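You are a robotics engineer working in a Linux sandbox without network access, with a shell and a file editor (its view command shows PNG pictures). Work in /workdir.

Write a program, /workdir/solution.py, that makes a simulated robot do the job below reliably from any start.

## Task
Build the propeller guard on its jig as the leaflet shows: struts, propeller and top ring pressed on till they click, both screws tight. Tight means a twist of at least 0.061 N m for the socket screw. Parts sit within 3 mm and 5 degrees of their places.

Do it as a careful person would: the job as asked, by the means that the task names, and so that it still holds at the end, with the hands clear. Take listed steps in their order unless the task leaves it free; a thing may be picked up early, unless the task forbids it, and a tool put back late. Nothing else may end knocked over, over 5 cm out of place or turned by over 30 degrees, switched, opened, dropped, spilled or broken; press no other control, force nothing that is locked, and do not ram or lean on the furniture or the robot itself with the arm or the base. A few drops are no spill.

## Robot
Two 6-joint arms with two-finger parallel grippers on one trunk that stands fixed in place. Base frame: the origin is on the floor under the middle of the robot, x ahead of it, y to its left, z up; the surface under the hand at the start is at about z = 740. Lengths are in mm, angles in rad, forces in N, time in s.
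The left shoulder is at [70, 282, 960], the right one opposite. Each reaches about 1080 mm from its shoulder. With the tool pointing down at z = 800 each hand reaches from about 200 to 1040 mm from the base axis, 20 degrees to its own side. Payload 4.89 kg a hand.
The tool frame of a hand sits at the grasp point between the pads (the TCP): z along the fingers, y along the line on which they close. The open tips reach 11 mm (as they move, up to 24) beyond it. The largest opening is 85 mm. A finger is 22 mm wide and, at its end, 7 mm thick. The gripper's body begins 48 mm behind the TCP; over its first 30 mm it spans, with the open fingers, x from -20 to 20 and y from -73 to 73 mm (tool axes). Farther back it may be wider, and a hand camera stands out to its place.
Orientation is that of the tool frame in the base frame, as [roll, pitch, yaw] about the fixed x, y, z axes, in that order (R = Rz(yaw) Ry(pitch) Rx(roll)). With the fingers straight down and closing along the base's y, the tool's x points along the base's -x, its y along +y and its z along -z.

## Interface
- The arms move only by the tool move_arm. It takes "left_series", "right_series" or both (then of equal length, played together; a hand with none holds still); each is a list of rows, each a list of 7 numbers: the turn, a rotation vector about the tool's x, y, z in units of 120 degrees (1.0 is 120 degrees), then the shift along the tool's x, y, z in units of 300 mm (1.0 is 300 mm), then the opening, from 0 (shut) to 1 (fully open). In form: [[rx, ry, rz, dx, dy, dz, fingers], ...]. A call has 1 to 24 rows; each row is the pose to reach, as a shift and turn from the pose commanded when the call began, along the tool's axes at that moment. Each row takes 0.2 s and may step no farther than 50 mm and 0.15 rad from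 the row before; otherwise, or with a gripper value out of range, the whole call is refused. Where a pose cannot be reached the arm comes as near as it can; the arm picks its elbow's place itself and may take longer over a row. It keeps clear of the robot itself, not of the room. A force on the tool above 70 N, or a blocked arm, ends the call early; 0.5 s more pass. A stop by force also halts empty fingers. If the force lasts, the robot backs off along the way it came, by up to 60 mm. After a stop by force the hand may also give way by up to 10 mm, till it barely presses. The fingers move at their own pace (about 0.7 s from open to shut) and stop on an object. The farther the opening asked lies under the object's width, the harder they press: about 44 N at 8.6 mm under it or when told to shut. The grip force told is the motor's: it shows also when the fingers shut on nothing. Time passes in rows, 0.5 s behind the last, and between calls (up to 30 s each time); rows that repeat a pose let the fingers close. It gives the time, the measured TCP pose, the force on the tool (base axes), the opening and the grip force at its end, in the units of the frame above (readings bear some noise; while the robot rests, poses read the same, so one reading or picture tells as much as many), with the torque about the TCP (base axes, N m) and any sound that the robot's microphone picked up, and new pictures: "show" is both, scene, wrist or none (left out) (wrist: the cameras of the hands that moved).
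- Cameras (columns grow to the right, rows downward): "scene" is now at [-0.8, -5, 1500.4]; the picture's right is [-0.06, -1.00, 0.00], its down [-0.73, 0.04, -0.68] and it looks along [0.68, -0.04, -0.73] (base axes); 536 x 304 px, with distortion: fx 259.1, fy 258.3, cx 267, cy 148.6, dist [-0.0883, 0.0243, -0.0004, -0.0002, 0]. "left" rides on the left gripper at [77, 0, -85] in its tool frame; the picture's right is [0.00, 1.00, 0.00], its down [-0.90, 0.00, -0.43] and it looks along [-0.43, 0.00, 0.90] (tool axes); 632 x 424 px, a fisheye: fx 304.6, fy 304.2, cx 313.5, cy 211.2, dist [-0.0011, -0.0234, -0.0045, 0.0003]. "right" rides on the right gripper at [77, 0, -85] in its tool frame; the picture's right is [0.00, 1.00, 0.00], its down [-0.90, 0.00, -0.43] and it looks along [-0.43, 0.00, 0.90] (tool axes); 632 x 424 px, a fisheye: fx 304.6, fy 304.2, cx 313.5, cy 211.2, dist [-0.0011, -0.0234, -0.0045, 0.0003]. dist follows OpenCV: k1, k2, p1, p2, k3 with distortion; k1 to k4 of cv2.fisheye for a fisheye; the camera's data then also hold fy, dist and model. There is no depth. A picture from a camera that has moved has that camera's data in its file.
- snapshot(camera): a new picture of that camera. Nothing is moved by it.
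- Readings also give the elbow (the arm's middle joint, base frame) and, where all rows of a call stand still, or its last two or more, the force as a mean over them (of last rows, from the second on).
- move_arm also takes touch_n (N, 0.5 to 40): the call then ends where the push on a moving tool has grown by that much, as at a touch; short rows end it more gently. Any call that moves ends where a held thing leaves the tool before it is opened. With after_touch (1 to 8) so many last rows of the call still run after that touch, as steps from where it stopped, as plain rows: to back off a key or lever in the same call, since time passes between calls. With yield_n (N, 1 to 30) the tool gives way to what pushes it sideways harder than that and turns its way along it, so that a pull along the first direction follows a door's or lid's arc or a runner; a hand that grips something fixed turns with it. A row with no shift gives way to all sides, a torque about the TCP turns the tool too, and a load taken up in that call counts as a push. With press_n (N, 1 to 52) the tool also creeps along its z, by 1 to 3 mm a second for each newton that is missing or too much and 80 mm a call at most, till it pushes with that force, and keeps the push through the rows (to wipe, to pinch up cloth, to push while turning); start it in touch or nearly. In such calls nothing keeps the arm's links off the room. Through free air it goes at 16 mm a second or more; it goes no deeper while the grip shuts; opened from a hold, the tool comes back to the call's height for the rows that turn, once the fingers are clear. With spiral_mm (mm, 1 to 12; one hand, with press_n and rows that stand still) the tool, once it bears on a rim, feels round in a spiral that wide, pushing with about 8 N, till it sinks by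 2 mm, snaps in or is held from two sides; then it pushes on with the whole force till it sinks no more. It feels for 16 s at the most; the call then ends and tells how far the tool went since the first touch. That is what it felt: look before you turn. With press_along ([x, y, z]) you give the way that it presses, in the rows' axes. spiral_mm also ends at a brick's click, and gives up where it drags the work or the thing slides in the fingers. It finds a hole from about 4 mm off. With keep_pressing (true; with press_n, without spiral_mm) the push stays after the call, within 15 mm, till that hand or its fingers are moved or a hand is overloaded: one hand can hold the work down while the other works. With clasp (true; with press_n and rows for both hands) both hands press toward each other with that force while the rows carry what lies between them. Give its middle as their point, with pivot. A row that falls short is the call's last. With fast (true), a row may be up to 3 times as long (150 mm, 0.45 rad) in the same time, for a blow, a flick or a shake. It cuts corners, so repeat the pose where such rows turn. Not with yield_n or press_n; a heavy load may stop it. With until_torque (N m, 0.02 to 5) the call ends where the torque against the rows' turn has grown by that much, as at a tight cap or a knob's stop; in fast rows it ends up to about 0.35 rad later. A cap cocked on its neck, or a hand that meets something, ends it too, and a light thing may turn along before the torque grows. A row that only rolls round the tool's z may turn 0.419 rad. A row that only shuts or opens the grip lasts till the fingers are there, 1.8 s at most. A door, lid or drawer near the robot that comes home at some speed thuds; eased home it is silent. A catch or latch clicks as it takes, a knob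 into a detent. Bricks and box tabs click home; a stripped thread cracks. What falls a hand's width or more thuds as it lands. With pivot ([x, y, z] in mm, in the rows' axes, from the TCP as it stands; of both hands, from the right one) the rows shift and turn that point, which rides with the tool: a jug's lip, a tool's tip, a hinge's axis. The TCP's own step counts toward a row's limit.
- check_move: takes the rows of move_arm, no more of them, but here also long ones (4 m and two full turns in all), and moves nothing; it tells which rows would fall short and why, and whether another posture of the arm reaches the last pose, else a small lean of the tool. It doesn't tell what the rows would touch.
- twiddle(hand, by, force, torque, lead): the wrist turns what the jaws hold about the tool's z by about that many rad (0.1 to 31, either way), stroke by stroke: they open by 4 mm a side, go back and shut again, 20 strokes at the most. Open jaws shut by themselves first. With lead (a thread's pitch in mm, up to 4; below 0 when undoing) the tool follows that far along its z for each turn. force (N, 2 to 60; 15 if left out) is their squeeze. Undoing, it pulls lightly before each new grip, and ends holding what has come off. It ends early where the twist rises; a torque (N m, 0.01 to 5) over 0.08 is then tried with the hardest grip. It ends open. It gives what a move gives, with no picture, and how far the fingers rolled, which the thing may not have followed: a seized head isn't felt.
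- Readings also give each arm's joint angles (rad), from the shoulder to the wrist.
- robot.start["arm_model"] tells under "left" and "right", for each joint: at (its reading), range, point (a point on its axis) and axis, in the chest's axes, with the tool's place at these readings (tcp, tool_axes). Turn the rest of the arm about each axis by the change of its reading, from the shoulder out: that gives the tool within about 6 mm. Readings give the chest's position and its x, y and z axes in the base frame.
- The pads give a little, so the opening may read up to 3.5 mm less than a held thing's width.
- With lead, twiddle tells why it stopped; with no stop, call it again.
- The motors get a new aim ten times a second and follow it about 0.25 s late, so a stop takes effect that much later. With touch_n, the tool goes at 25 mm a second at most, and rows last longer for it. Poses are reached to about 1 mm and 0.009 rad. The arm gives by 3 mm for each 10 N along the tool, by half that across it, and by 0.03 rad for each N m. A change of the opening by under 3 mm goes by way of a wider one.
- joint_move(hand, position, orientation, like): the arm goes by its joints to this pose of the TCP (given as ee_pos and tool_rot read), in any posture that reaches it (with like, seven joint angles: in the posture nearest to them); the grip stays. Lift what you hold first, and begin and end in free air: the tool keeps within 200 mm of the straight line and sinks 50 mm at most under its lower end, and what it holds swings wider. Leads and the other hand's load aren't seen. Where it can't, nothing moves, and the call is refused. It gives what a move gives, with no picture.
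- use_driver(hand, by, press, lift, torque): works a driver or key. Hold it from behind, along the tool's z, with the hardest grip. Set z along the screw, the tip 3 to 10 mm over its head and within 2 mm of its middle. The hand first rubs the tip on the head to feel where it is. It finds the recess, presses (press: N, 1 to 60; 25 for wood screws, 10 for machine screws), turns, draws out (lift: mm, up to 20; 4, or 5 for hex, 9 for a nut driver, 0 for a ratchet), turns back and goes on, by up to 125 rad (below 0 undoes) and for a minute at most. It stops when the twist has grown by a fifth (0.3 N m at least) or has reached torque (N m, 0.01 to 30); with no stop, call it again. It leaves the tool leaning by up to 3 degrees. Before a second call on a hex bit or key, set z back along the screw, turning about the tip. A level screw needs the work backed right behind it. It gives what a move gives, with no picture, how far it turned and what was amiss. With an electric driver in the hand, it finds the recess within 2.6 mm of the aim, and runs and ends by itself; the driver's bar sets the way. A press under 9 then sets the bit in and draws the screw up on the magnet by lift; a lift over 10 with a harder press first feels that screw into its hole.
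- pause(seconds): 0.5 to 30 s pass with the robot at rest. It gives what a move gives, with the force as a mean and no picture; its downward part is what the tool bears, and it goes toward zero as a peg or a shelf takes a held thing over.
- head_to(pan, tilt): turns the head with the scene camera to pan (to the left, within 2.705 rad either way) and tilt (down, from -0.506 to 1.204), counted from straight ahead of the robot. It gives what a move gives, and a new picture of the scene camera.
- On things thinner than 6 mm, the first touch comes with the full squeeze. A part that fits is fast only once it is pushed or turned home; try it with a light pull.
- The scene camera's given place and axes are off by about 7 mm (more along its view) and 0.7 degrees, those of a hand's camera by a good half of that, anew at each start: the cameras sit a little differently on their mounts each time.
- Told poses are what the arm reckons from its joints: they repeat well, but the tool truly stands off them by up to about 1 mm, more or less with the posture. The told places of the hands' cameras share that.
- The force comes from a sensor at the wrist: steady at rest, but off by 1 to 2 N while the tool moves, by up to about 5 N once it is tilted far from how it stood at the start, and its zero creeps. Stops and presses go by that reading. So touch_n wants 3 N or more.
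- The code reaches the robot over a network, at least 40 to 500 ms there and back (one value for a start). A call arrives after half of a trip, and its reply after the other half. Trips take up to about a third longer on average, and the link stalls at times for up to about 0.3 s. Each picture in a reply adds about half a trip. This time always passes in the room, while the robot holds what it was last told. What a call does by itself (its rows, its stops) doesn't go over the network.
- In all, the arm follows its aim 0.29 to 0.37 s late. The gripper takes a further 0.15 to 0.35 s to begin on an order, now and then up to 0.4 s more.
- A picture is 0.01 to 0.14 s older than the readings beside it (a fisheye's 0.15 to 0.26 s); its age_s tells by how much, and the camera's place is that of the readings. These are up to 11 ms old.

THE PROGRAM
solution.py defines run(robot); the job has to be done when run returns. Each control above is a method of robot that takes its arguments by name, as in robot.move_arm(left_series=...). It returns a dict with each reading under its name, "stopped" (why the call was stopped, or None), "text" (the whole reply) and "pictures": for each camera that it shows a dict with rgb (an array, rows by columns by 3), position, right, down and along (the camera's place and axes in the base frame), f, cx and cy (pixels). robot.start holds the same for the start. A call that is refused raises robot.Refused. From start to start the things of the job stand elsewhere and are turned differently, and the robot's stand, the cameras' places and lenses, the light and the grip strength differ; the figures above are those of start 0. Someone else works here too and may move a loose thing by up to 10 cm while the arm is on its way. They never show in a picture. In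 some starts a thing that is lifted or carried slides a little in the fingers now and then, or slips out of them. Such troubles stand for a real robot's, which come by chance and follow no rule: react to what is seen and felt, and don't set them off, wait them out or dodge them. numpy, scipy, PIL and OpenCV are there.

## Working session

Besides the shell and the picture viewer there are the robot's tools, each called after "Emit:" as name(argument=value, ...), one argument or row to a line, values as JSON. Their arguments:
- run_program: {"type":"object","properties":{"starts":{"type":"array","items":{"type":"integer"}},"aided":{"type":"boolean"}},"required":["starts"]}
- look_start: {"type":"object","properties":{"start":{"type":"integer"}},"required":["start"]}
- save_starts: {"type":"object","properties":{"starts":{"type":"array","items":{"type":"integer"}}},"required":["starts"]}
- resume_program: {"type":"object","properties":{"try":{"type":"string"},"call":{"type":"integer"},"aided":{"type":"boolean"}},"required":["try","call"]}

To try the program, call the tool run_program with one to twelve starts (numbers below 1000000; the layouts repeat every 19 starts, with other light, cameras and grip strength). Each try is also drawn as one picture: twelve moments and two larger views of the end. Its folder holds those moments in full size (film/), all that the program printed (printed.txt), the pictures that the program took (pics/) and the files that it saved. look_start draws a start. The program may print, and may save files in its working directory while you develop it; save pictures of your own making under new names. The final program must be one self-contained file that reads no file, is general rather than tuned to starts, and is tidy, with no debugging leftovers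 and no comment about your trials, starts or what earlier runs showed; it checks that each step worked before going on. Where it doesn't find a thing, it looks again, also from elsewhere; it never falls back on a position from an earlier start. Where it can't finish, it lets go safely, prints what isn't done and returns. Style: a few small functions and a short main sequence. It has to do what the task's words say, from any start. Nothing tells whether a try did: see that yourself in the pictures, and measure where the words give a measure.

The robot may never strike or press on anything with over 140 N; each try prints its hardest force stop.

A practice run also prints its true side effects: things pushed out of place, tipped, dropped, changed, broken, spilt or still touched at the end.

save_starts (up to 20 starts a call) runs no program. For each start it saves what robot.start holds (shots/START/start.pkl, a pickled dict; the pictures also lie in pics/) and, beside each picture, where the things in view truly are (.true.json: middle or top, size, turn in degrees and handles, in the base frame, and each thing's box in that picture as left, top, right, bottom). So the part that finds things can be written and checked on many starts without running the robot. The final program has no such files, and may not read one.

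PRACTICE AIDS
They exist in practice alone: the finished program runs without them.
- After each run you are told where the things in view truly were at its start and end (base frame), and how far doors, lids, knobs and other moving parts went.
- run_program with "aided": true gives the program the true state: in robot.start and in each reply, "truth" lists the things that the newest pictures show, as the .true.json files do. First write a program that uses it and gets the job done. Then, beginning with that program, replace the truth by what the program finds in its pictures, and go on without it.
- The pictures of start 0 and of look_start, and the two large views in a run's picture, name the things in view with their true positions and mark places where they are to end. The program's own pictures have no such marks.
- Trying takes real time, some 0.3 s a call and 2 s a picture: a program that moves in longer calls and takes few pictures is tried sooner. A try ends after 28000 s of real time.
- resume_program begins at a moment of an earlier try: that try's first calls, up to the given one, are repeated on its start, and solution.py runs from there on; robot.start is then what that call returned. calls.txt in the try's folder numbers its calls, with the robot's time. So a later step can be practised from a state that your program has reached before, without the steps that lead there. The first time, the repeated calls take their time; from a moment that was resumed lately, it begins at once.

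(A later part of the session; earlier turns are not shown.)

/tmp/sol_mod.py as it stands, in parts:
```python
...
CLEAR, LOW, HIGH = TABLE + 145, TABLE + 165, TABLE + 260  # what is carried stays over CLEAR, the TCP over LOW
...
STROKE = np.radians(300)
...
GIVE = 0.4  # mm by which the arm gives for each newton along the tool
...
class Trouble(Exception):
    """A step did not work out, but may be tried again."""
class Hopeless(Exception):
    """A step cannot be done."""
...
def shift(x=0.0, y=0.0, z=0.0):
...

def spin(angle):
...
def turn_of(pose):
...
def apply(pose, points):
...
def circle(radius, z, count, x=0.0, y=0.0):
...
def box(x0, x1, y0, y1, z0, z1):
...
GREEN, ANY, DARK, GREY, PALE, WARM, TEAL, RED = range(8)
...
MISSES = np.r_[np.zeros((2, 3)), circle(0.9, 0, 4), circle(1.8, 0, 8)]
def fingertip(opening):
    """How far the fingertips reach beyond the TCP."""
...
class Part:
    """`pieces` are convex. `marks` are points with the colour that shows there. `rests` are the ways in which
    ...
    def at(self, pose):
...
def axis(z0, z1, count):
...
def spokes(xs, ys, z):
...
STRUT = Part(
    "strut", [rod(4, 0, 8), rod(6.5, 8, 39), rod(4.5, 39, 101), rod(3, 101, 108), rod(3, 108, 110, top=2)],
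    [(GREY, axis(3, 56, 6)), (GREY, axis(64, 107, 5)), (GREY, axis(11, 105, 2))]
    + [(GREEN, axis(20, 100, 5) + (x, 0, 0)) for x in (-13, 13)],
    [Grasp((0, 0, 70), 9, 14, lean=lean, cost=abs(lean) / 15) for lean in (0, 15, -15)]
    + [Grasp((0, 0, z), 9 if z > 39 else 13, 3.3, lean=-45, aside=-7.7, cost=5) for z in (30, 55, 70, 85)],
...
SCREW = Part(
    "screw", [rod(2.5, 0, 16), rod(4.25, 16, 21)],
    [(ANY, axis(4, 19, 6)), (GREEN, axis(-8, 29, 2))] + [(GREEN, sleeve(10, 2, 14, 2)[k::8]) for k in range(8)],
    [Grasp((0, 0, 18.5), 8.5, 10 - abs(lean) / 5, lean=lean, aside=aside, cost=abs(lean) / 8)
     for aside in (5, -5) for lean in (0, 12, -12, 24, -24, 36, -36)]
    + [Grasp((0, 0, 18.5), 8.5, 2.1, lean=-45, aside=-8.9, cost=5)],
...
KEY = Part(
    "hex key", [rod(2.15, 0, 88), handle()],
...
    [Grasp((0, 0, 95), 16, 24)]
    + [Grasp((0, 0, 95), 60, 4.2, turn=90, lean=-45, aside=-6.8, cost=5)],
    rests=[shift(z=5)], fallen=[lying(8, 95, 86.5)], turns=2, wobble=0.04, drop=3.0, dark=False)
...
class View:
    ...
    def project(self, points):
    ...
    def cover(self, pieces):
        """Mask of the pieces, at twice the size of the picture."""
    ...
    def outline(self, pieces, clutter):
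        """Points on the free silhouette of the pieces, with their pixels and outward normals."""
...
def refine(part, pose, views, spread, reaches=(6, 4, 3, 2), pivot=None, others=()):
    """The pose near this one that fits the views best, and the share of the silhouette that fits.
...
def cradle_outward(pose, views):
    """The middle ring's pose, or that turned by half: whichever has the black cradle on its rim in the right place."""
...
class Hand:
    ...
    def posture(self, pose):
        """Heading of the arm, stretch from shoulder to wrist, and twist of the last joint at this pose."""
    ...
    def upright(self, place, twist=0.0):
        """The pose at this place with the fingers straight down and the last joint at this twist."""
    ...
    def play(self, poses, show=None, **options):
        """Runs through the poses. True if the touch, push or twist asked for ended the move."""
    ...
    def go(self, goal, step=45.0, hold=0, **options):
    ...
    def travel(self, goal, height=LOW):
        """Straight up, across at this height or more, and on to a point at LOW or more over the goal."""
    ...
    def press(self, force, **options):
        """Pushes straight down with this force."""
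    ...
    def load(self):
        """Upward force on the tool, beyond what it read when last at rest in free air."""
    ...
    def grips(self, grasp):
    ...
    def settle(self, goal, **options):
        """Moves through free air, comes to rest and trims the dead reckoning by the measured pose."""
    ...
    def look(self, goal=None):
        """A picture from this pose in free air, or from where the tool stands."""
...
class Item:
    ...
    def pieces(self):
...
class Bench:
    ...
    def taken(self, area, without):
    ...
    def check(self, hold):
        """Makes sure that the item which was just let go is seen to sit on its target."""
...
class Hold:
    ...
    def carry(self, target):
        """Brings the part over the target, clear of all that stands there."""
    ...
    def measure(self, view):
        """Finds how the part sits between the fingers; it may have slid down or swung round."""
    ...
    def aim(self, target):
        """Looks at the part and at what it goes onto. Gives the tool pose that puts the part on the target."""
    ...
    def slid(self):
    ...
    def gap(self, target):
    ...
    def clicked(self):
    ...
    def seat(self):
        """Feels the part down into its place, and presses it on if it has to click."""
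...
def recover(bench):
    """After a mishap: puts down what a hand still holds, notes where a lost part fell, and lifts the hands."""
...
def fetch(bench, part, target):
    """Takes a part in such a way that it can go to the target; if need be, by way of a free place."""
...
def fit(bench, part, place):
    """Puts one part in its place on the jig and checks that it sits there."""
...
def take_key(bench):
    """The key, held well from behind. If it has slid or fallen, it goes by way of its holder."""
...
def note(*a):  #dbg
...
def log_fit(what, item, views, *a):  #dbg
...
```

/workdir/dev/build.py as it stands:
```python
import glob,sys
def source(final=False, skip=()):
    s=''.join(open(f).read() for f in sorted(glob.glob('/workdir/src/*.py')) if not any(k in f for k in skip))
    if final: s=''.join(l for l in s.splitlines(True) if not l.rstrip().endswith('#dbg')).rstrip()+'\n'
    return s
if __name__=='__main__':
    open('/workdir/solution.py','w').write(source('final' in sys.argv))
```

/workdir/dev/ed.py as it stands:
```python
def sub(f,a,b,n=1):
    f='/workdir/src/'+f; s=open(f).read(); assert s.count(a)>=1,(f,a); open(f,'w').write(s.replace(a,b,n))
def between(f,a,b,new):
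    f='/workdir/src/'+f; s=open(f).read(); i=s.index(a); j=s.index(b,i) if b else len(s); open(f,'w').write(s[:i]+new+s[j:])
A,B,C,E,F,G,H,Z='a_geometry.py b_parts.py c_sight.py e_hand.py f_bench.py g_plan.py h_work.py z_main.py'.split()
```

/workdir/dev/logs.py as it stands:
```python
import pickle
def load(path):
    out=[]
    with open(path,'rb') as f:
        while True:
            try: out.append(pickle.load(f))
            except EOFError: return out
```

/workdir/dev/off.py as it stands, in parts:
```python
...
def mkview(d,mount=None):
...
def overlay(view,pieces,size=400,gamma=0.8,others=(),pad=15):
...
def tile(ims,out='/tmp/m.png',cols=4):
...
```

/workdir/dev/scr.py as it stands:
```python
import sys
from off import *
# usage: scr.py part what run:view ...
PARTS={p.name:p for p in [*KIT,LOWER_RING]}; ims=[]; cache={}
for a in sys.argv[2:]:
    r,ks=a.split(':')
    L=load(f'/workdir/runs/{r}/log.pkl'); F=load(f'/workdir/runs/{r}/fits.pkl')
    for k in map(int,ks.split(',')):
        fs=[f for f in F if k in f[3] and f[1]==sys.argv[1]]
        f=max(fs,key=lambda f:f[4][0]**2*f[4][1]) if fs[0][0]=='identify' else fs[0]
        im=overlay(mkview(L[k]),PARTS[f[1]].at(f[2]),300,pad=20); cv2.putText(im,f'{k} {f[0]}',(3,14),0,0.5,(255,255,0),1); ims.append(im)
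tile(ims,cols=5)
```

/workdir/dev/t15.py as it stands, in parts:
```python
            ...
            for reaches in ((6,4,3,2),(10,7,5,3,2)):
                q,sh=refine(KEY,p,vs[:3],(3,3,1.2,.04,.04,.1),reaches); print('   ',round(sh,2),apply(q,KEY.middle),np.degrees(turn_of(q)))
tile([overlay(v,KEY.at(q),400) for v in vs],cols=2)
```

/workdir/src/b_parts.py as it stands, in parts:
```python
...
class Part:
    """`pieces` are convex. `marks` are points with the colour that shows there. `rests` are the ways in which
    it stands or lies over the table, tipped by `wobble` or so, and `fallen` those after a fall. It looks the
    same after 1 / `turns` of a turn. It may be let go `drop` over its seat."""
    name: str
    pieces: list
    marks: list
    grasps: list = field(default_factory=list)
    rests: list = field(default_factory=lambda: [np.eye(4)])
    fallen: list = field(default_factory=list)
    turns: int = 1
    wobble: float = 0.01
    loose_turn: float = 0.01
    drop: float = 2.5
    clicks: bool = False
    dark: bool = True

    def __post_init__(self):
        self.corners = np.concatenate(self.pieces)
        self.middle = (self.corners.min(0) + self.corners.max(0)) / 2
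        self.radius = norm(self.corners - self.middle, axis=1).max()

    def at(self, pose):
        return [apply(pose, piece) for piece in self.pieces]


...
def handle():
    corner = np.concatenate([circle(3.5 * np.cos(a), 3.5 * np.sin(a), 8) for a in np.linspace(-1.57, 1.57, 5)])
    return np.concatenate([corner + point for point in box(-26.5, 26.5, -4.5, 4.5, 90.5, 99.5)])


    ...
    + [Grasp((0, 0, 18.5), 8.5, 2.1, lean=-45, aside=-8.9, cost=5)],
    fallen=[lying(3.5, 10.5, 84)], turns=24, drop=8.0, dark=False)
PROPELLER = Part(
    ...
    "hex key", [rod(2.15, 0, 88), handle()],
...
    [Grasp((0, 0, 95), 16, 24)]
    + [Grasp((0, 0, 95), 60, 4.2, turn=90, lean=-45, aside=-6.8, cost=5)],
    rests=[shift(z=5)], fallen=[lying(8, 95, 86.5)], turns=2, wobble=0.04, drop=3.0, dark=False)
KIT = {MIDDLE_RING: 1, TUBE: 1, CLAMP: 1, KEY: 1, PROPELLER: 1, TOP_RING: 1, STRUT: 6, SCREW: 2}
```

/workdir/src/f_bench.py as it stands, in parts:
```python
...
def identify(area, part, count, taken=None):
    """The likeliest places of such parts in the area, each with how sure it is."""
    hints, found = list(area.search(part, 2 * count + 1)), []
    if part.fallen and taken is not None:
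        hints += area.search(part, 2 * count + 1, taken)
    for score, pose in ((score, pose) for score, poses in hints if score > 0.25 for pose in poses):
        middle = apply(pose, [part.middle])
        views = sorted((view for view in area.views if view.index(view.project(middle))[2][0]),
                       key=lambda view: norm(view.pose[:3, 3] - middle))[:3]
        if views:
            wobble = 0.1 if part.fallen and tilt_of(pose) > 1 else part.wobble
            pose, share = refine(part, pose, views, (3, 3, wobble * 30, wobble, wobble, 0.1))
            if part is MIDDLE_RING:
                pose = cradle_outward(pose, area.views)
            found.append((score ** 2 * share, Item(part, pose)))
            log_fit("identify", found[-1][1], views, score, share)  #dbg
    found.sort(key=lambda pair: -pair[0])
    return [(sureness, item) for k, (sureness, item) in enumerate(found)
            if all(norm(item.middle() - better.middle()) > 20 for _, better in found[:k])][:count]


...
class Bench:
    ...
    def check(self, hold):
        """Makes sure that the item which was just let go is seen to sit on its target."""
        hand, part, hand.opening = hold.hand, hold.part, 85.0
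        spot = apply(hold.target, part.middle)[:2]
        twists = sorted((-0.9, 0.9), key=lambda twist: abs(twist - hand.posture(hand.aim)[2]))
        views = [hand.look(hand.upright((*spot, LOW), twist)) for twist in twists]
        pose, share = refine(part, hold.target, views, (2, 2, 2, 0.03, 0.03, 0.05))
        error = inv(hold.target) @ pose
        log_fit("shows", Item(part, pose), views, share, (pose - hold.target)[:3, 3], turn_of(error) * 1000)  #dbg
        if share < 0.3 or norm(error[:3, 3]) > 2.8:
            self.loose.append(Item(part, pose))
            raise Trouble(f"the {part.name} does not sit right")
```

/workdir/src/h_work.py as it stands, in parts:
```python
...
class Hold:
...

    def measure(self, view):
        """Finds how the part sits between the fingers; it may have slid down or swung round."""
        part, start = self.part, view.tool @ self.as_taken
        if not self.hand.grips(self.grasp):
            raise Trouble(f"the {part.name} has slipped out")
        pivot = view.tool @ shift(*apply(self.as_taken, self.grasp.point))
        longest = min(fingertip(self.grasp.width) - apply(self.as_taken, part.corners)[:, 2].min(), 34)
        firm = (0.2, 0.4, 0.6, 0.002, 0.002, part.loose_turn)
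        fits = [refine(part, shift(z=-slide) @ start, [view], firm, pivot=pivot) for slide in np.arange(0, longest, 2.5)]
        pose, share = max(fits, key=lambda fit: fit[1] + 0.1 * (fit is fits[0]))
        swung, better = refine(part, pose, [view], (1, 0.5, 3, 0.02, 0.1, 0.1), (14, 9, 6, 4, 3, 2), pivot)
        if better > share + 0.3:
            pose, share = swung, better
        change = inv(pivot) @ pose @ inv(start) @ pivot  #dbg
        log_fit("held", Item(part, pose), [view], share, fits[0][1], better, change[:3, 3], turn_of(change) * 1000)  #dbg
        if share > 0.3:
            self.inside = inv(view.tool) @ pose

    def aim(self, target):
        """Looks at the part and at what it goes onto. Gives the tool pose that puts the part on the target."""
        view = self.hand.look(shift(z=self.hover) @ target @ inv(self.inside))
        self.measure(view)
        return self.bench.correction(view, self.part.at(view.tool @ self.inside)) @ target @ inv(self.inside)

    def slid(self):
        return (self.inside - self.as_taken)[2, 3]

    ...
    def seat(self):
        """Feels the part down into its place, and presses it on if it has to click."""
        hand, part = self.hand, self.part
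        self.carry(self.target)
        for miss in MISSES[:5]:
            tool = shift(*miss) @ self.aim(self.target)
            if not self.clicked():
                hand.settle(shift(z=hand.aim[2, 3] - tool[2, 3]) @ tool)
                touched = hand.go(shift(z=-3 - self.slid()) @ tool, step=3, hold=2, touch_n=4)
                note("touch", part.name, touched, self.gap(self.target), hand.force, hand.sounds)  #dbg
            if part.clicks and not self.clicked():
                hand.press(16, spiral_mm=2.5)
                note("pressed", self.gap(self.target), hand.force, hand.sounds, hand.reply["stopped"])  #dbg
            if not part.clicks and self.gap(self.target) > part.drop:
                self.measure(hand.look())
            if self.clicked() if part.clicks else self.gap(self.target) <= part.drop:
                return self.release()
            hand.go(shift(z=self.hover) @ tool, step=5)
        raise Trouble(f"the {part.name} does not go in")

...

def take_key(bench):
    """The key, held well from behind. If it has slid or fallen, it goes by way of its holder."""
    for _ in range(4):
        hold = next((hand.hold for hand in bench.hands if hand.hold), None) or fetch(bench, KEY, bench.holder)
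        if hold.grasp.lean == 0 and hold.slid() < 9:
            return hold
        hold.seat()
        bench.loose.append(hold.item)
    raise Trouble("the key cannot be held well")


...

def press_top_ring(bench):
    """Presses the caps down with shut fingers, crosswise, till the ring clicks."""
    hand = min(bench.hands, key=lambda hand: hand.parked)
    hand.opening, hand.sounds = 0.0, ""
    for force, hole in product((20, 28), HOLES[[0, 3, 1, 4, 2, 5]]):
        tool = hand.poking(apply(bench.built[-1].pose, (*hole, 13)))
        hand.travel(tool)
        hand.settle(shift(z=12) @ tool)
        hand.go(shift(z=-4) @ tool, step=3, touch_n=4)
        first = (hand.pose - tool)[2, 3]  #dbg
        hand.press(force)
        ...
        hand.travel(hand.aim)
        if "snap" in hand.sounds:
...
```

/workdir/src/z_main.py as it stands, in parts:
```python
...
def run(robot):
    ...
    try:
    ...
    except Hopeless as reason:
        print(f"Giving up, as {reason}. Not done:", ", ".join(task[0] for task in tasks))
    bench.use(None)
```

View /tmp/m.png

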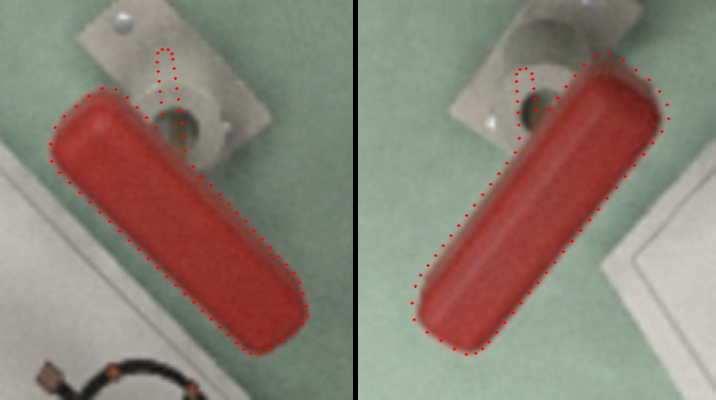

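```bash
cd /workdir/dev && python - <<'EOF'
from ed import *
sub(B,'''    [(RED, spokes((-28, -14, 0, 14, 28), (-7, 7), 95)), (ANY, axis(60, 80, 3)), (GREEN, spokes((-20, 20), (-16, 16), 72))],''',
'''    [(RED, spokes((-25, -12, 0, 12, 25), (-4, 4), 99)), (ANY, axis(60, 80, 3)),
     (GREEN, np.r_[spokes((-24, 0, 24), (-15, 15), 99), spokes((-38, 38), (0,), 99)])],''')
sub(B,'turns=2, wobble=0.04, drop=3.0','turns=2, wobble=0.003, swing=0.02, drop=3.0')
sub(B,'''    loose_turn: float = 0.01
''','''    swing: float = 0.002
    loose_turn: float = 0.01
''')
sub(B,'''KIT = {''','''SCREW_HEAD = Part("screw", SCREW.pieces[1:], [], dark=False)
KIT = {''')
sub(H,'firm = (0.2, 0.4, 0.6, 0.002, 0.002, part.loose_turn)','firm = (0.2, 0.4, 0.6, 0.002, part.swing, part.loose_turn)')
sub(H,'''        pivot = view.tool @ shift(*apply(self.as_taken, self.grasp.point))
''','''        if part is SCREW:  # it mirrors its surroundings and shows no outline between the fingers
            return
        pivot = view.tool @ shift(*apply(self.as_taken, self.grasp.point))
''')
sub(H,'''            if part.clicks and not self.clicked():
                hand.press(16, spiral_mm=2.5)
''','''            if not self.clicked() if part.clicks else part is SCREW and self.gap(self.target) > part.drop:
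                hand.press(16 if part.clicks else 5, spiral_mm=2.5)
''')
sub(B,'turns=24, drop=8.0','turns=24, drop=9.0')
sub(F,'''        pose, share = refine(part, hold.target, views, (2, 2, 2, 0.03, 0.03, 0.05))
''','''        if part is SCREW:
            pose, share = refine(SCREW_HEAD, hold.target, views, (1, 1, 0.3, 0.01, 0.01, 0.01))
        else:
            pose, share = refine(part, hold.target, views, (2, 2, 2, 0.03, 0.03, 0.05))
''')
sub(F,'''            pose, share = refine(part, pose, views, (3, 3, wobble * 30, wobble, wobble, 0.1))
''','''            pose, share = max((refine(part, pose, views, (3, 3, wobble * 30, wobble, wobble, 0.1), reaches)
                               for reaches in [(6, 4, 3, 2), (12, 8, 5, 3, 2)][:1 + (score > 0.6)]), key=lambda fit: fit[1])
''')
EOF
sed -i 's/(3,3,1.2,.04,.04,.1)/(3,3,.09,.003,.003,.1)/' t15.py; python t15.py; cat > t16.py <<'EOF'
from off import *
import os; os.chdir('/tmp')
for run,ks,T in (('026_start21',(87,88),(642.5,-150)),('026_start21',(93,94),(584.5,-150)),('026_start22',(99,100),(734.5,-100)),('026_start22',(93,94),(792.5,-100)),('026_start23',(93,94),(692.3,50.5)),
   ('026_start21',(87,88),(584.5,-150)),('026_start22',(93,94),(734.5,-100)),('026_start23',(93,94),(634.3,50.5)),('026_start21',(81,82),(584.5,-150)),('026_start21',(81,82),(642.5,-150))):
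    L=load(f'/workdir/runs/{run}/log.pkl'); vs=[mkview(L[k]) for k in ks]
    p,s=refine(SCREW_HEAD,shift(*T,805),vs,(1,1,.3,.01,.01,.01)); print(run,ks,round(s,2),p[:3,3]-(*T,805))
EOF
python t16.py
```

```text
0.9390077 [ 732. -321.  745.] [ 0.    0.   92.43]
    0.45 [ 733.48 -321.58  796.47] [-0.03 -0.02 90.16]
    0.43 [ 733.51 -321.76  796.47] [-0.03 -0.02 90.25]
0.96658254 [ 734. -323.  745.] [ 0.    0.   92.43]
    0.46 [ 733.77 -322.09  796.44] [-0.07 -0.02 89.96]
    0.45 [ 733.81 -321.89  796.44] [-0.07 -0.02 89.96]
0.9399446 [ 732. -321.  745.] [ 0.    0.   92.43]
    0.37 [ 733.21 -321.46  796.47] [-0.03 -0.01 90.21]
    0.4 [ 733.22 -321.35  796.47] [-0.03 -0.02 90.18]
026_start21 (87, 88) 0.57 [ 0.33  0.   -0.  ]
026_start21 (93, 94) 0.59 [ 0.15  0.13 -0.  ]
026_start22 (99, 100) 0.7 [-0.33 -0.33  0.01]
026_start22 (93, 94) 0.84 [ 0.07 -0.47  0.  ]
026_start23 (93, 94) 0.45 [-0.19 -0.07 -0.1 ]
026_start21 (87, 88) 0.32 [-1.85 -0.08  0.01]
026_start22 (93, 94) 0.26 [-1.51 -0.47  0.03]
026_start23 (93, 94) 0.29 [-1.61  0.39  0.01]
026_start21 (81, 82) 0.2 [ 1.04 -0.13  0.04]
026_start21 (81, 82) 0.3 [-0.08 -0.49  0.06]
```

```bash
cd /workdir/dev && cat > t17.py <<'EOF'
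from off import *
import os; os.chdir('/tmp')
sets=[]
for run,ks in (('026_start21',(95,96,97,98)),('025_start21',(92,93,94))):
    L=load(f'/workdir/runs/{run}/log.pkl'); sets.append([mkview(L[k]) for k in ks])
def mk(L,W,Hh,r,top=103):
    corner = np.concatenate([circle(r * np.cos(a), r * np.sin(a), 8) for a in np.linspace(-1.57, 1.57, 5)])
    return Part('k',[np.concatenate([corner + p for p in box(-L+r, L-r, -W+r, W-r, top-Hh+r, top-r)])],[],dark=False)
T=shift(733.6,-321.8,745)@spin(np.pi/2)
res=[]
for L_,W,Hh,r in product((29,30),(7,7.5,8),(14,16),(3.5,5,6.5)):
    p=mk(L_,W,Hh,r); res.append((np.mean([refine(p,T,vs,(3,3,.09,.003,.003,.1))[1] for vs in sets]),L_,W,Hh,r))
for r in sorted(res)[::-1][:6]: print(r)
p=mk(*sorted(res)[-1][1:]); ims=[]
for vs in sets[:1]:
    q,s=refine(p,T,vs,(3,3,.09,.003,.003,.1)); ims+=[overlay(v,p.at(q),330) for v in vs]
    q,s=refine(KEY,T,vs,(3,3,.09,.003,.003,.1)); ims+=[overlay(v,KEY.at(q),330) for v in vs]
tile(ims,cols=4)
EOF
python t17.py
```

```text
(np.float64(0.912493191721133), 30, 8, 16, 5)
(np.float64(0.8750564380247257), 29, 7.5, 16, 3.5)
(np.float64(0.7998077526679221), 30, 7.5, 16, 3.5)
(np.float64(0.7966273741465397), 29, 8, 16, 5)
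(np.float64(0.7768467489129336), 29, 8, 14, 3.5)
(np.float64(0.7434771825396825), 30, 8, 14, 3.5)
```

View /tmp/m.png

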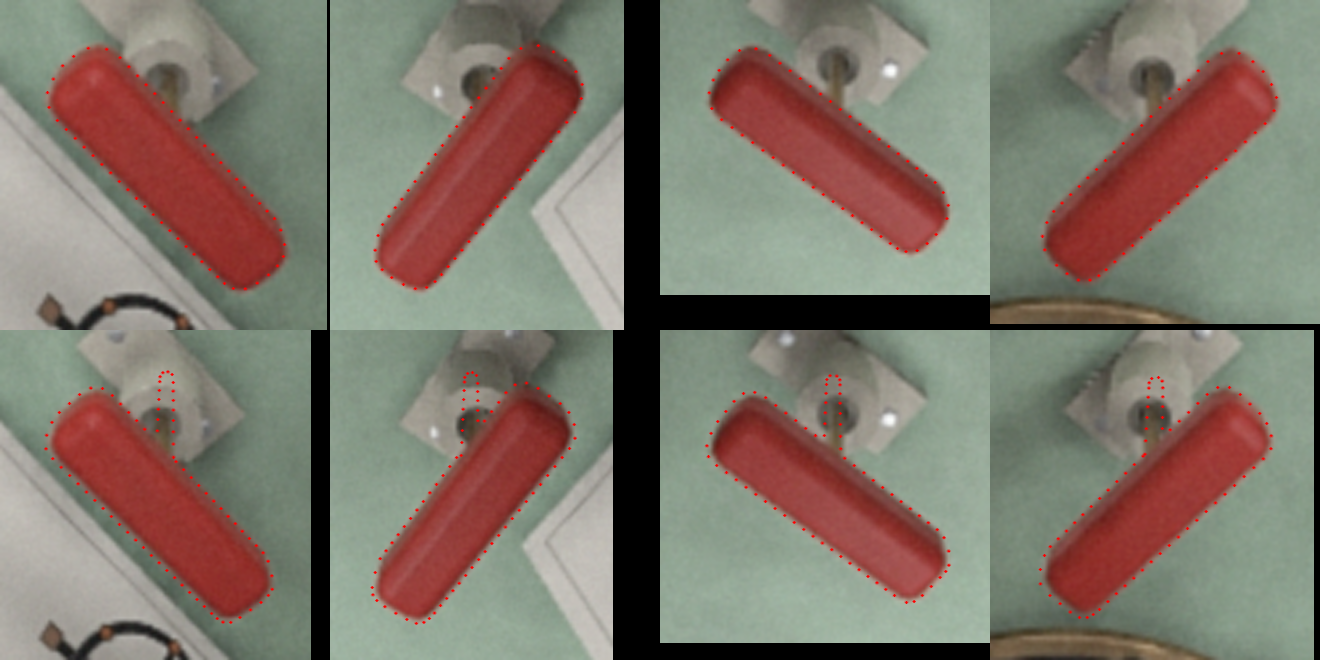

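```bash
cd /workdir/dev && python - <<'EOF'
from ed import *
sub(B,'circle(3.5 * np.cos(a), 3.5 * np.sin(a), 8)','circle(5 * np.cos(a), 5 * np.sin(a), 8)')
sub(B,'box(-26.5, 26.5, -4.5, 4.5, 90.5, 99.5)','box(-25, 25, -3, 3, 92, 98)')
EOF
python build.py
```

```text
(no output)
```

Emit:
run_program(
  starts=[21,22],
  aided=true,
)

```text
start 21: the program ran to its end; ended at 1425 s after 492 calls; force stops 0; side effects: none; picture: runs/027_start21/film.png
truly, at the start (base frame, mm): spoked middle ring middle [623.0, 216.0, 751.0], turned 77.0 degrees; carbon arm tube middle [438.0, -130.0, 760.0], turned -90.0 degrees; motor clamp middle [573.0, -344.0, 761.0], turned -99.0 degrees; guard strut middle [443.0, 258.0, 802.0], turned -90.0 degrees; guard strut middle [443.0, 213.0, 802.0], turned -90.0 degrees; guard strut middle [443.0, 168.0, 802.0], turned -90.0 degrees; guard strut middle [443.0, 123.0, 802.0], turned -90.0 degrees; guard strut middle [443.0, 78.0, 802.0], turned -90.0 degrees; guard strut middle [443.0, 33.0, 802.0], turned -90.0 degrees; socket screw middle [671.0, -286.0, 750.0], turned -57.0 degrees; socket screw middle [521.0, 12.0, 750.0], turned -16.0 degrees; white propeller middle [386.0, -328.0, 748.0], turned -85.0 degrees; top guard ring middle [641.0, -538.0, 747.0], turned -177.0 degrees; red hex key middle [735.0, -322.0, 797.0], turned -90.0 degrees; leaflet middle [890.0, -156.0, 873.0], turned -92.0 degrees; lower guard ring middle [613.0, -150.0, 754.0], turned -90.0 degrees
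truly, at the end (base frame, mm): spoked middle ring middle [613.0, -150.0, 802.0], turned -90.0 degrees; carbon arm tube middle [612.0, -216.0, 805.0], turned -90.0 degrees; motor clamp middle [613.0, -149.0, 827.0], turned -90.0 degrees; guard strut middle [563.0, -62.0, 807.0], turned -125.0 degrees; guard strut middle [664.0, -62.0, 807.0], turned -124.0 degrees; guard strut middle [512.0, -149.0, 807.0], turned -121.0 degrees; guard strut middle [714.0, -150.0, 807.0], turned -123.0 degrees; guard strut middle [562.0, -237.0, 807.0], turned -131.0 degrees; guard strut middle [663.0, -237.0, 807.0], turned -123.0 degrees; socket screw middle [642.0, -150.0, 812.0], turned 143.0 degrees; socket screw middle [584.0, -150.0, 815.0], turned -45.0 degrees; white propeller middle [386.0, -328.0, 748.0], turned -85.0 degrees; top guard ring middle [641.0, -538.0, 747.0], turned -177.0 degrees
Trying again: the key sticks in the screw
Giving up, as no hex key is to be seen. Not done: tighten the screw, tighten the screw, put the key back, fit the propeller, fit the top ring, press the top ring on

start 22: the program ran to its end; ended at 1467 s after 555 calls; force stops 0; side effects: none; picture: runs/027_start22/film.png
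truly, at the start (base frame, mm): spoked middle ring middle [735.0, 184.0, 751.0], turned -89.0 degrees; carbon arm tube middle [623.0, -67.0, 750.0], turned -91.0 degrees; motor clamp middle [628.0, -268.0, 761.0], turned 164.0 degrees; guard strut middle [593.0, 308.0, 802.0], turned -90.0 degrees; guard strut middle [593.0, 262.0, 802.0], turned -90.0 degrees; guard strut middle [593.0, 217.0, 802.0], turned -90.0 degrees; guard strut middle [593.0, 172.0, 802.0], turned -90.0 degrees; guard strut middle [593.0, 127.0, 802.0], turned -90.0 degrees; guard strut middle [593.0, 82.0, 802.0], turned -90.0 degrees; socket screw middle [677.0, 54.0, 750.0], turned -118.0 degrees; white propeller middle [763.0, -463.0, 748.0], turned 117.0 degrees; top guard ring middle [787.0, -476.0, 747.0], turned -69.0 degrees; lower guard ring middle [763.0, -100.0, 754.0], turned -90.0 degrees; red hex key middle [885.0, -272.0, 797.0], turned -90.0 degrees
truly, at the end (base frame, mm): spoked middle ring middle [763.0, -100.0, 802.0], turned -90.0 degrees; carbon arm tube middle [762.0, -166.0, 805.0], turned -90.0 degrees; motor clamp middle [763.0, -100.0, 827.0], turned 90.0 degrees; guard strut middle [713.0, -12.0, 807.0], turned -120.0 degrees; guard strut middle [814.0, -13.0, 807.0], turned -121.0 degrees; guard strut middle [662.0, -100.0, 807.0], turned -119.0 degrees; guard strut middle [864.0, -100.0, 807.0], turned -116.0 degrees; guard strut middle [712.0, -187.0, 807.0], turned -117.0 degrees; guard strut middle [813.0, -188.0, 807.0], turned -116.0 degrees; socket screw middle [734.0, -100.0, 815.0], turned 177.0 degrees; socket screw middle [792.0, -100.0, 812.0], turned 42.0 degrees; white propeller middle [763.0, -463.0, 748.0], turned 117.0 degrees; top guard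 ring middle [787.0, -476.0, 747.0], turned -69.0 degrees
Trying again: the key sticks in the screw
Giving up, as no hex key is to be seen. Not done: tighten the screw, tighten the screw, put the key back, fit the propeller, fit the top ring, press the top ring on
```

```bash
cd /workdir; for s in 21 22; do cut -c1-170 runs/027_start$s/notes.txt | sed -n '/inspect motor/,$p' | grep -v "anchor\|motor\|plan screw\|inspect screw\|take screw" | head -62; echo; done
```

```text
[86] grip screw 8.0 [-0.4 -0.4 -0.2] [ 0.18 -0.06  0.02]
[87] touch screw True 4.31 [-1.  -0.9  0.9] 
[89] shows screw [ 642.4 -150.4  815.5] 0.59 [ 0.42 -0.52 -0.04] [ 0.18 -0.2   0.  ]
[92] grip screw 8.0 [-0.3 -0.9 -0.2] [-0.32 -0.16 -0.03]
[93] touch screw True 4.2 [-0.5 -0.7  0.5] 
[95] shows screw [ 584.4 -150.5  815.5] 0.55 [ 0.43 -0.4  -0.01] [ 0.17 -0.25 -0.02]
[97] inspect hex key [ 733.54 -321.71  796.51] 0.01 0.68 2
[97] plan hex key right 0.23 0.01 0.0
[98] take hex key [ 733.6 -321.8  796.4] 0.8 [ 0.08 -0.08 -0.06]
[98] grip hex key 15.7 [ 1.4 -1.3 -0.2] [ 0.18  0.36 -0.18]
[99] held hex key [ 641.9 -150.3  887.4] 0.61 0.61 0.84 [ 0.04  0.54 -0.19] [ -1.32 -10.61  -3.32]
[99]   stroke touch -1.21 end -3.51 twist 0.02 F [0.  0.  3.4] q6 2.62 slid -0.2 
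[99]    out [ 0.3  0.3 -0.5]
[100] held hex key [ 642.9 -149.6  886.6] 0.6 0.6 0.9 [0.07 0.3  0.17] [ -0.83 -11.47  -0.34]
[100]   stroke touch -3.17 end -4.66 twist -0.03 F [-0.8 -0.7  4.5] q6 2.61 slid 0.16 
[100]    out [-0.6  0.2  0. ]
[101] held hex key [ 642.6 -149.5  886.7] 0.52 0.52 0.8 [0.05 0.25 0.09] [ -0.47 -13.11   0.23]
[101]   stroke touch -2.69 end -5.19 twist 0.01 F [-0.2 -0.5  3.7] q6 2.61 slid 0.09 
[101]    out [-0.5 -0.1 -0.4]
[102] held hex key [ 642.9 -149.4  887.5] 0.6 0.6 0.83 [0.04 0.25 0.06] [ -0.32 -18.6   -0.82]
[102]   stroke touch -3.66 end -6.06 twist 0.02 F [-2.2 -0.8  4. ] q6 2.62 slid 0.04 
[102]    out [ 0.   0.1 -0.8]
[103] held hex key [ 643.1 -149.7  886.9] 0.6 0.6 0.78 [ 0.02  0.17 -0.16] [  0.33 -21.8    0.54]
[103]   stroke touch -2.74 end -6.34 twist 0.02 F [ 1.2 -0.6  5.7] q6 2.62 slid -0.18 
[103]    out [ 0.2 -0.3 -0.3]
[104] held hex key [ 642.1 -150.3  888.5] 0.6 0.6 0.8 [ 0.    0.33 -0.35] [-0.3  -7.95  0.91]
[104] stopped: stopped in row 17 (right hand): the torque grew by the amount asked; the commanded pose is now the measured one
[104]   stroke touch -3.04 end -5.96 twist 0.0 F [0.2 0.4 0.8] q6 2.4 slid -0.36 
[104]    out [0.7 0.2 0.1]
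[105] held hex key [ 640.8 -149.1  888.2] 0.8 0.45 0.8 [ 1.    0.29 -0.58] [ -1.26 -59.7  -12.13]
[105]   stroke touch -2.96 end -3.16 twist -0.01 F [-0.9 -0.3  4.6] q6 2.62 slid -0.75 
[105]    out [-0.2 -0.2 -0.6]
[106] held hex key [ 643.6 -150.6  887.1] 0.67 0.67 0.86 [ 0.01  0.17 -0.37] [ -0.16 -14.1   -0.14]
[106] stopped: stopped in row 12 (right hand): the torque grew by the amount asked; the commanded pose is now the measured one
[106]   stroke touch -4.53 end -6.29 twist 0.02 F [-1.   0.   0.4] q6 -1.21 slid -0.38 
[106]    out [0.  0.2 0. ]
[107] held hex key [ 643.1 -150.2  886.9] 0.53 0.53 0.72 [ 0.01  0.37 -0.21] [ -0.8  -17.88  -2.37]
[107] stopped: stopped in row 3 (right hand): the torque grew by the amount asked; the commanded pose is now the measured one
[107]   stroke touch -5.09 end -7.92 twist 0.55 F [-0.3  0.7  0.1] q6 0.51 slid -0.23 
[107]    out [-0.5 -0.9 -4.9]
[107]    out [-0.2 -1.  -5.6]
[107]    out [-0.8 -0.1 -5.1]
[107]    out [-2.1 -0.2 -5.5]
[107]    out [-1.  -0.2 -5.7]
[107] TROUBLE the key sticks in the screw
[111] inspect failed hex key [ 645.07 -149.83  796.5 ]

[86] grip screw 7.6 [ 0.1 -0.3 -0.2] [ 0.2  -0.05  0.11]
[87] touch screw True 5.51 [ 0.2 -0.3  0.8] 
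[89] shows screw [ 792.8 -100.7  815.5] 0.68 [-0.1  -0.58 -0.04] [-0.1  -0.27 -0.  ]
[92] grip screw 8.1 [-0.7 -0.1 -1. ] [ 0.39 -0.08  0.45]
[93] touch screw True 4.0 [-0.6 -0.1  0.2] 
[95] shows screw [ 734.2 -100.7  815.5] 0.65 [-0.71 -0.67  0.02] [ 0.04 -0.26 -0.  ]
[97] inspect hex key [ 883.93 -272.2   796.51] 0.02 0.69 2
[97] plan hex key right 0.24 0.02 0.0
[98] take hex key [ 883.7 -272.3  796.4] 0.55 [-0.26 -0.06 -0.07]
[98] grip hex key 15.6 [ 1.7 -0.1  0.6] [-0.23 -0.67 -0.11]
[99] held hex key [792.3 -99.9 887.3] 0.7 0.7 0.81 [0.05 0.17 0.08] [ 0.53 -0.82 -0.27]
[99]   stroke touch -1.18 end -3.98 twist 0.0 F [-0.6 -0.6  4.7] q6 2.61 slid 0.08 
[99]    out [ 0.8 -0.1 -0.1]
[100] held hex key [792.7 -99.8 887.8] 0.67 0.67 0.78 [ 0.07  0.37 -0.  ] [-0.79 -4.44  3.31]
[100]   stroke touch -0.8 end -4.4 twist 0.01 F [ 0.5 -0.7  3.2] q6 2.61 slid -0.0 
[100]    out [ 0.  -0.3  0. ]
[101] held hex key [792.8 -99.5 887.5] 0.66 0.66 0.88 [0.05 0.44 0.06] [-0.84 -7.62  4.97]
[101]   stroke touch -2.66 end -4.96 twist -0.02 F [-0.8 -1.6  4.7] q6 2.61 slid 0.06 
[101]    out [-0.3  0.4 -0.5]
[102] held hex key [793.1 -99.8 887.9] 0.6 0.6 0.79 [0.05 0.44 0.03] [ -1.07 -11.43   5.41]
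[102]   stroke touch -1.93 end -5.33 twist -0.01 F [-0.4  0.5 -0.2] q6 2.62 slid 0.02 
[102]    out [-0.2  0.   0. ]
[103] held hex key [ 793.2 -100.6  887.9] 0.71 0.71 0.82 [ 0.05  0.4  -0.15] [-0.48 -1.71  4.11]
[103]   stroke touch -5.44 end -6.04 twist -0.01 F [ 1.5 -0.1  1.9] q6 2.63 slid -0.15 
[103]    out [ 0.4  0.1 -0.7]
[104] held hex key [ 791.9 -100.   886.4] 0.63 0.63 0.85 [ 0.04  0.43 -0.02] [-0.57 -7.82  5.12]
[104] stopped: stopped in row 11 (right hand): the torque grew by the amount asked; the commanded pose is now the measured one
[104]   stroke touch -4.38 end -7.04 twist 0.0 F [0.4 0.7 1.4] q6 1.67 slid -0.02 
[104]    out [-0.6  0.2 -0.2]
[105] held hex key [792.5 -99.8 887.6] 0.72 0.72 0.88 [0.07 0.43 0.12] [ -0.93 -18.41   3.18]
[105] stopped: stopped in row 21 (right hand): the torque grew by the amount asked; the commanded pose is now the measured one
[105]   stroke touch -3.82 end -7.14 twist -0.01 F [0.3 0.4 0.8] q6 -0.18 slid 0.11 
[105]    out [0.3 0.5 0.4]
[106] held hex key [793.3 -99.8 888.6] 0.67 0.67 0.79 [ 0.03  0.33 -0.18] [-0.11 -8.63  1.89]
[106] stopped: stopped in row 7 (right hand): the torque grew by the amount asked; the commanded pose is now the measured one
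[106]   stroke touch -4.72 end -6.42 twist 0.02 F [0.  0.3 0. ] q6 -2.08 slid -0.18 
[106]    out [-0.1 -0.2 -0.8]
[107] held hex key [ 793.6 -100.   887.5] 0.67 0.67 0.79 [ 0.02  0.32 -0.23] [ 0.05 -5.76  2.22]
[107] stopped: stopped in row 8 (right hand): the torque grew by the amount asked; the commanded pose is now the measured one
[107]   stroke touch -3.17 end -6.53 twist -0.01 F [-0.3 -0.6  0.4] q6 -1.93 slid -0.23 
[107]    out [ 0.3 -0.4 -0.2]
[108] held hex key [ 793.7 -100.7  888.1] 0.64 0.64 0.81 [ 0.05  0.42 -0.13] [-1.02 -9.55  2.24]
[108] stopped: stopped in row 18 (right hand): the torque grew by the amount asked; the commanded pose is now the measured one
[108]   stroke touch -3.47 end -6.47 twist -0.01 F [ 0.3 -0.3  0.5] q6 -0.65 slid -0.13 
[108]    out [-0.2 -0.8  0.3]
[109] held hex key [ 792.9 -100.2  887.9] 0.79 0.79 0.86 [0.05 0.42 0.08] [ -1.13 -23.01   1.26]
[109] stopped: stopped in row 4 (right hand): the torque grew by the amount asked; the commanded pose is now the measured one
[109]   stroke touch -3.68 end -6.97 twist -0.01 F [-0.7  0.3  0.5] q6 0.49 slid 0.05 
[109]    out [-0.2 -0.1 -0.2]
[110] held hex key [794.  -99.6 887.4] 0.56 0.56 0.74 [ 0.07  0.39 -0.1 ] [ -0.87 -15.16   0.94]
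[110] stopped: stopped in row 4 (right hand): the torque grew by the amount asked; the commanded pose is now the measured one
[110]   stroke touch -3.4 end -5.48 twist 0.01 F [0.8 0.7 0.7] q6 0.58 slid -0.11 
[110]    out [0.8 0.1 0.1]
[111] held hex key [ 793.5 -100.6  887.8] 0.71 0.71 0.85 [ 0.07  0.38 -0.08] [ -0.88 -12.14   2.52]
[111] stopped: stopped in row 5 (right hand): the torque grew by the amount asked; the commanded pose is now the measured one
[111]   stroke touch -3.72 end -6.96 twist -0.01 F [0.6 1.  1.1] q6 0.66 slid -0.09 
[111]    out [0.6 1.  0.3]
[112] held hex key [ 793.7 -100.   887.9] 0.6 0.6 0.82 [ 0.03  0.39 -0.09] [ -0.83 -12.08   2.49]
[112] stopped: stopped in row 6 (right hand): the torque grew by the amount asked; the commanded pose is now the measured one
[112]   stroke touch -3.51 end -6.33 twist 0.0 F [ 1.   0.5 -0.2] q6 0.76 slid -0.1 
[112]    out [ 1.   0.6 -0.4]
[113] held hex key [ 793.3 -100.   887.5] 0.74 0.74 0.83 [0.03 0.41 0.11] [-1.11 -6.94  3.32]
```

```bash
cd /workdir/dev && grep "stroke" ../runs/027_start22/notes.txt | tail -7; grep -c crack ../runs/027_start22/notes.txt; python - <<'EOF'
from off import *
ims=[]
for r,ks in (('027_start21',(98,99,102,104,105)),('027_start22',(98,99,101,104,108))):
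    L=load(f'/workdir/runs/{r}/log.pkl'); F=load(f'/workdir/runs/{r}/fits.pkl')
    for k in ks:
        f=[f for f in F if k in f[3] and f[0]=='held'][0]; v=mkview(L[k])
        if k==98: full=overlay(v,KEY.at(f[2]),420,pad=20)
        c=v.project([apply(f[2],(0,0,0))])[0]; x0,y0=(c-(25,30)).astype(int)
        im=cv2.resize((255*(L[k]['rgb'][y0:y0+80,x0:x0+50]/255.)**.7).astype(np.uint8),None,fx=5,fy=5,interpolation=cv2.INTER_CUBIC)
        for u in v.outline(KEY.at(f[2]),v.cover([]))[1]: cv2.circle(im,tuple(np.round((u-[x0,y0]+.5)*5-.5).astype(int)),1,(255,0,0),-1)
        ims.append(im)
    ims.append(full)
tile(ims,cols=6)
EOF
```

```text
[110]   stroke touch -3.4 end -5.48 twist 0.01 F [0.8 0.7 0.7] q6 0.58 slid -0.11 
[111]   stroke touch -3.72 end -6.96 twist -0.01 F [0.6 1.  1.1] q6 0.66 slid -0.09 
[112]   stroke touch -3.51 end -6.33 twist 0.0 F [ 1.   0.5 -0.2] q6 0.76 slid -0.1 
[113]   stroke touch -4.01 end -7.47 twist 0.0 F [ 0.  -0.4  0.9] q6 0.83 slid 0.1 
[114]   stroke touch -12.57 end -36.95 twist 0.05 F [ 6.4 -1.5  1.9] q6 2.61 slid 1.1 
[115]   stroke touch -5.19 end -7.43 twist 0.06 F [-1.2 -1.1  0.6] q6 -2.27 slid 0.57 
[116]   stroke touch -3.83 end -9.09 twist 0.63 F [-0.7 -1.2  1.4] q6 0.23 slid 0.32 
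0
```

View /tmp/m.png

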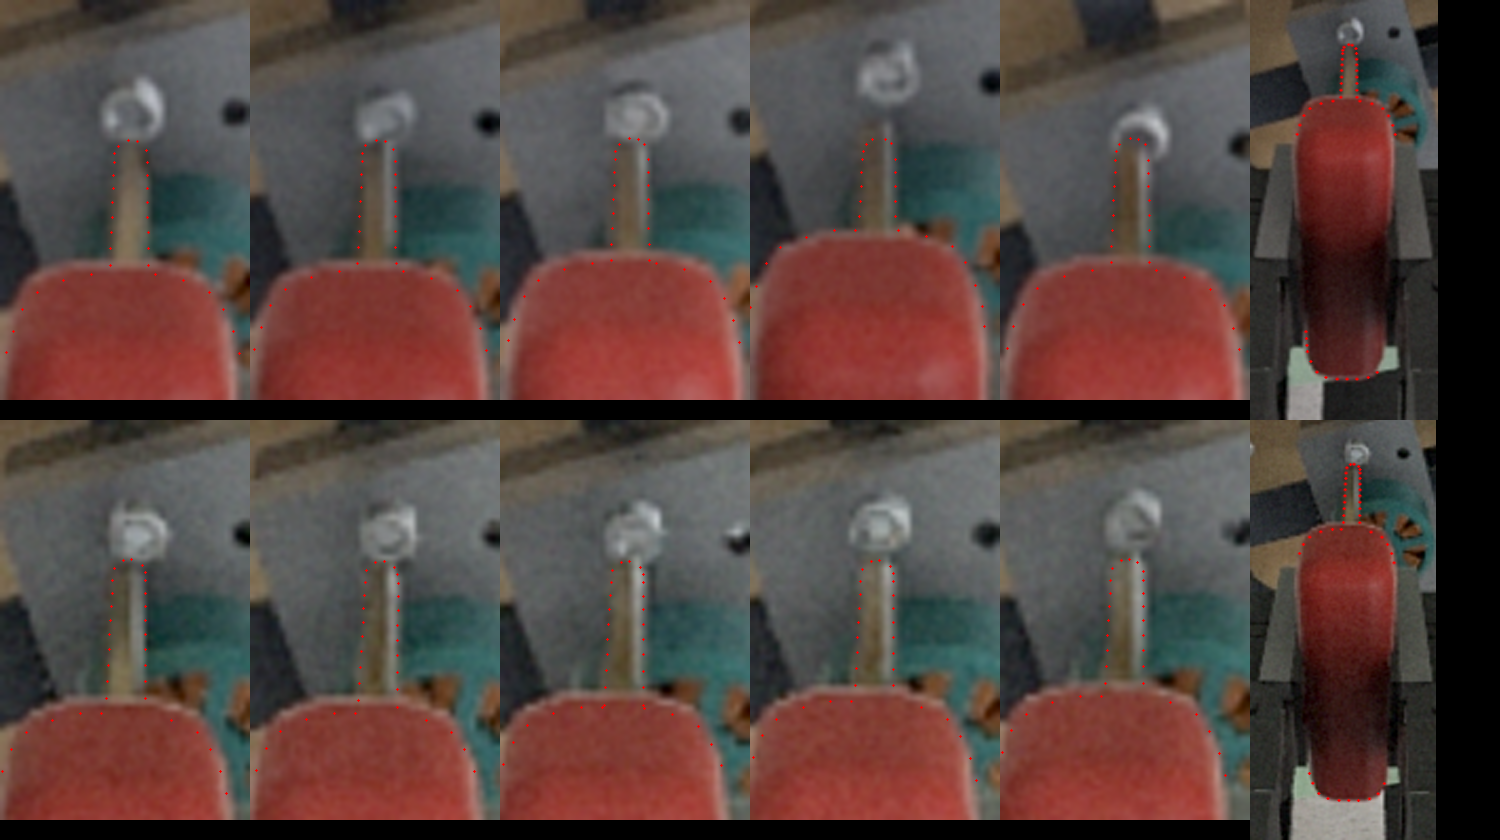

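```bash
cd /workdir/dev && python - <<'EOF'
from ed import *
between(H,'    def measure(self, view):','    def aim(self','''    def measure(self, *views, swing=0.002):
        """Finds how the part sits between the fingers; it may have slid down or swung round."""
        part, tool = self.part, views[0].tool
        if not self.hand.grips(self.grasp):
            raise Trouble(f"the {part.name} has slipped out")
        if part is SCREW:  # it mirrors its surroundings and shows no outline between the fingers
            return
        start, pivot = tool @ self.as_taken, tool @ shift(*apply(self.as_taken, self.grasp.point))
        longest = min(fingertip(self.grasp.width) - apply(self.as_taken, part.corners)[:, 2].min(), 34)
        firm = (0.2, 0.4, 0.6, max(swing / 3, 0.002), swing, part.loose_turn)
        fits = [refine(part, shift(z=-slide) @ start, views, firm, pivot=pivot) for slide in np.arange(0, longest, 2.5)]
        pose, share = max(fits, key=lambda fit: fit[1] + 0.1 * (fit is fits[0]))
        swung, better = refine(part, pose, views, (1, 0.5, 3, 0.02, 0.1, 0.1), (14, 9, 6, 4, 3, 2), pivot)
        if better > share + 0.3 and part not in (STRUT, KEY):
            pose, share = swung, better
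        change = inv(pivot) @ pose @ inv(start) @ pivot  #dbg
        log_fit("held", Item(part, pose), views, share, fits[0][1], better, change[:3, 3], turn_of(change) * 1000)  #dbg
        if share > 0.3:
            self.inside = inv(tool) @ pose

    def gauge(self):
        """Measures how the part leans between the fingers, against the plain table where it was taken."""
        hand, place = self.hand, (*self.origin[:2, 3], HIGH)
        hand.travel(hand.upright(place, 0.8), HIGH)
        first, second = (hand.look(hand.upright(place, twist)) for twist in (0.8, -0.8))
        second.pose = first.pose
        self.measure(first, second, swing=0.03)
        self.as_taken = self.inside

''')
sub(H,'(self.inside - self.as_taken)[2, 3]','(self.inside @ self.grasp.tool)[2, 3]')
sub(B,'''    swing: float = 0.002
''','')
sub(B,'swing=0.02, ','')
between(H,'def take_key(bench):','def press_top_ring','''def hold_key(bench):
    hold = next((hand.hold for hand in bench.hands if hand.hold), None)
    if hold is None:
        hold = fetch(bench, KEY, bench.holder)
        hold.gauge()
    return hold


def return_key(bench):
    hold = hold_key(bench)
    hold.seat()
    bench.check(hold)
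    bench.loose.append(Item(KEY, hold.target))


def draw_out(hand, idle):
    """Takes the twist off the key and lifts it out of the screw's head, with a wiggle so that it does not stick."""
    start = hand.aim @ spin(-0.1)
    for miss in MISSES[1:6] / 2:
        wiggle = [shift(*miss[:2], 1.5 * k) @ start @ spin(0.05 * (-1) ** k) for k in range(8)]
        hand.play([start] + wiggle + [shift(z=12) @ start] * 3)
        note("   out", hand.force - hand.tare, hand.torque - idle)  #dbg
        if hand.load() > -1.8:
            return
        hand.go(start, step=3)
        start = start @ spin(np.clip(idle - hand.torque, -0.08, 0.08))
    hand.hold = None
    raise Hopeless("the key sticks in the screw")


def stroke(hold, head):
    """Sets the key on the head and turns it by five sixths. Gives how deep its tip went and if the screw held."""
    hand = hold.hand
    key = head @ spin(hand.posture(head @ inv(hold.inside))[2] + STROKE / 2)
    if norm((hand.aim @ hold.inside - head)[:2, 3]) > 10:
        hold.carry(key)
    hold.hover = 10
    key = hold.aim(key) @ hold.inside
    hand.settle(shift(z=hold.hover) @ key @ inv(hold.inside))
    idle = hand.torque
    touched = hand.go(shift(z=-10) @ key @ inv(hold.inside), step=2, hold=2, touch_n=3)
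    first = hold.gap(head)  #dbg
    key[2, 3] = (hand.aim @ hold.inside)[2, 3]
    turning = [key @ spin(-angle) @ inv(hold.inside) for angle in np.linspace(0, STROKE, 39)]
    held = touched and hand.play(turning, press_n=4, until_torque=0.12)
    hand.aim[2, 3] = hand.pose[2, 3] - GIVE * hand.load()
    depth = -hold.gap(head) * touched
    note("  stroke touch", first, "end", -depth, "twist", hand.torque - idle, "F", hand.force - hand.tare, "q6", hand.posture(hand.pose)[2], "slid", hold.slid(), hand.sounds)  #dbg
    draw_out(hand, idle)
    return depth, held


def tighten(bench, place):
    """Turns one screw till it is tight. Where the key does not sink into the head, it tries beside that spot."""
    head, sunk, misses, turns = bench.jig @ place @ shift(z=21), 4.0, 1, 0
    for _ in range(24):
        hold = hold_key(bench)
        if hold.grasp.lean or hold.slid() > 9:
            return_key(bench)
            continue
        depth, held = stroke(hold, shift(*MISSES[misses % len(MISSES)]) @ head)
        if held and turns >= 3:
            return
        if held or sunk - 1.7 < depth < 9.5:
            sunk, turns = min(depth, 6.5), turns + (3 if held else 1)
        else:
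            misses += 1
            if misses % 3 == 0:
                hold.gauge()
    raise Trouble("a screw does not get tight")


''')
sub(Z,'''        print(f"Giving up, as {reason}. Not done:", ", ".join(task[0] for task in tasks))
''','''        print(f"Giving up, as {reason}. Not done:", ", ".join(task[0] for task in tasks))
        recover(bench)
''')
EOF
python build.py
```

```text
(no output)
```

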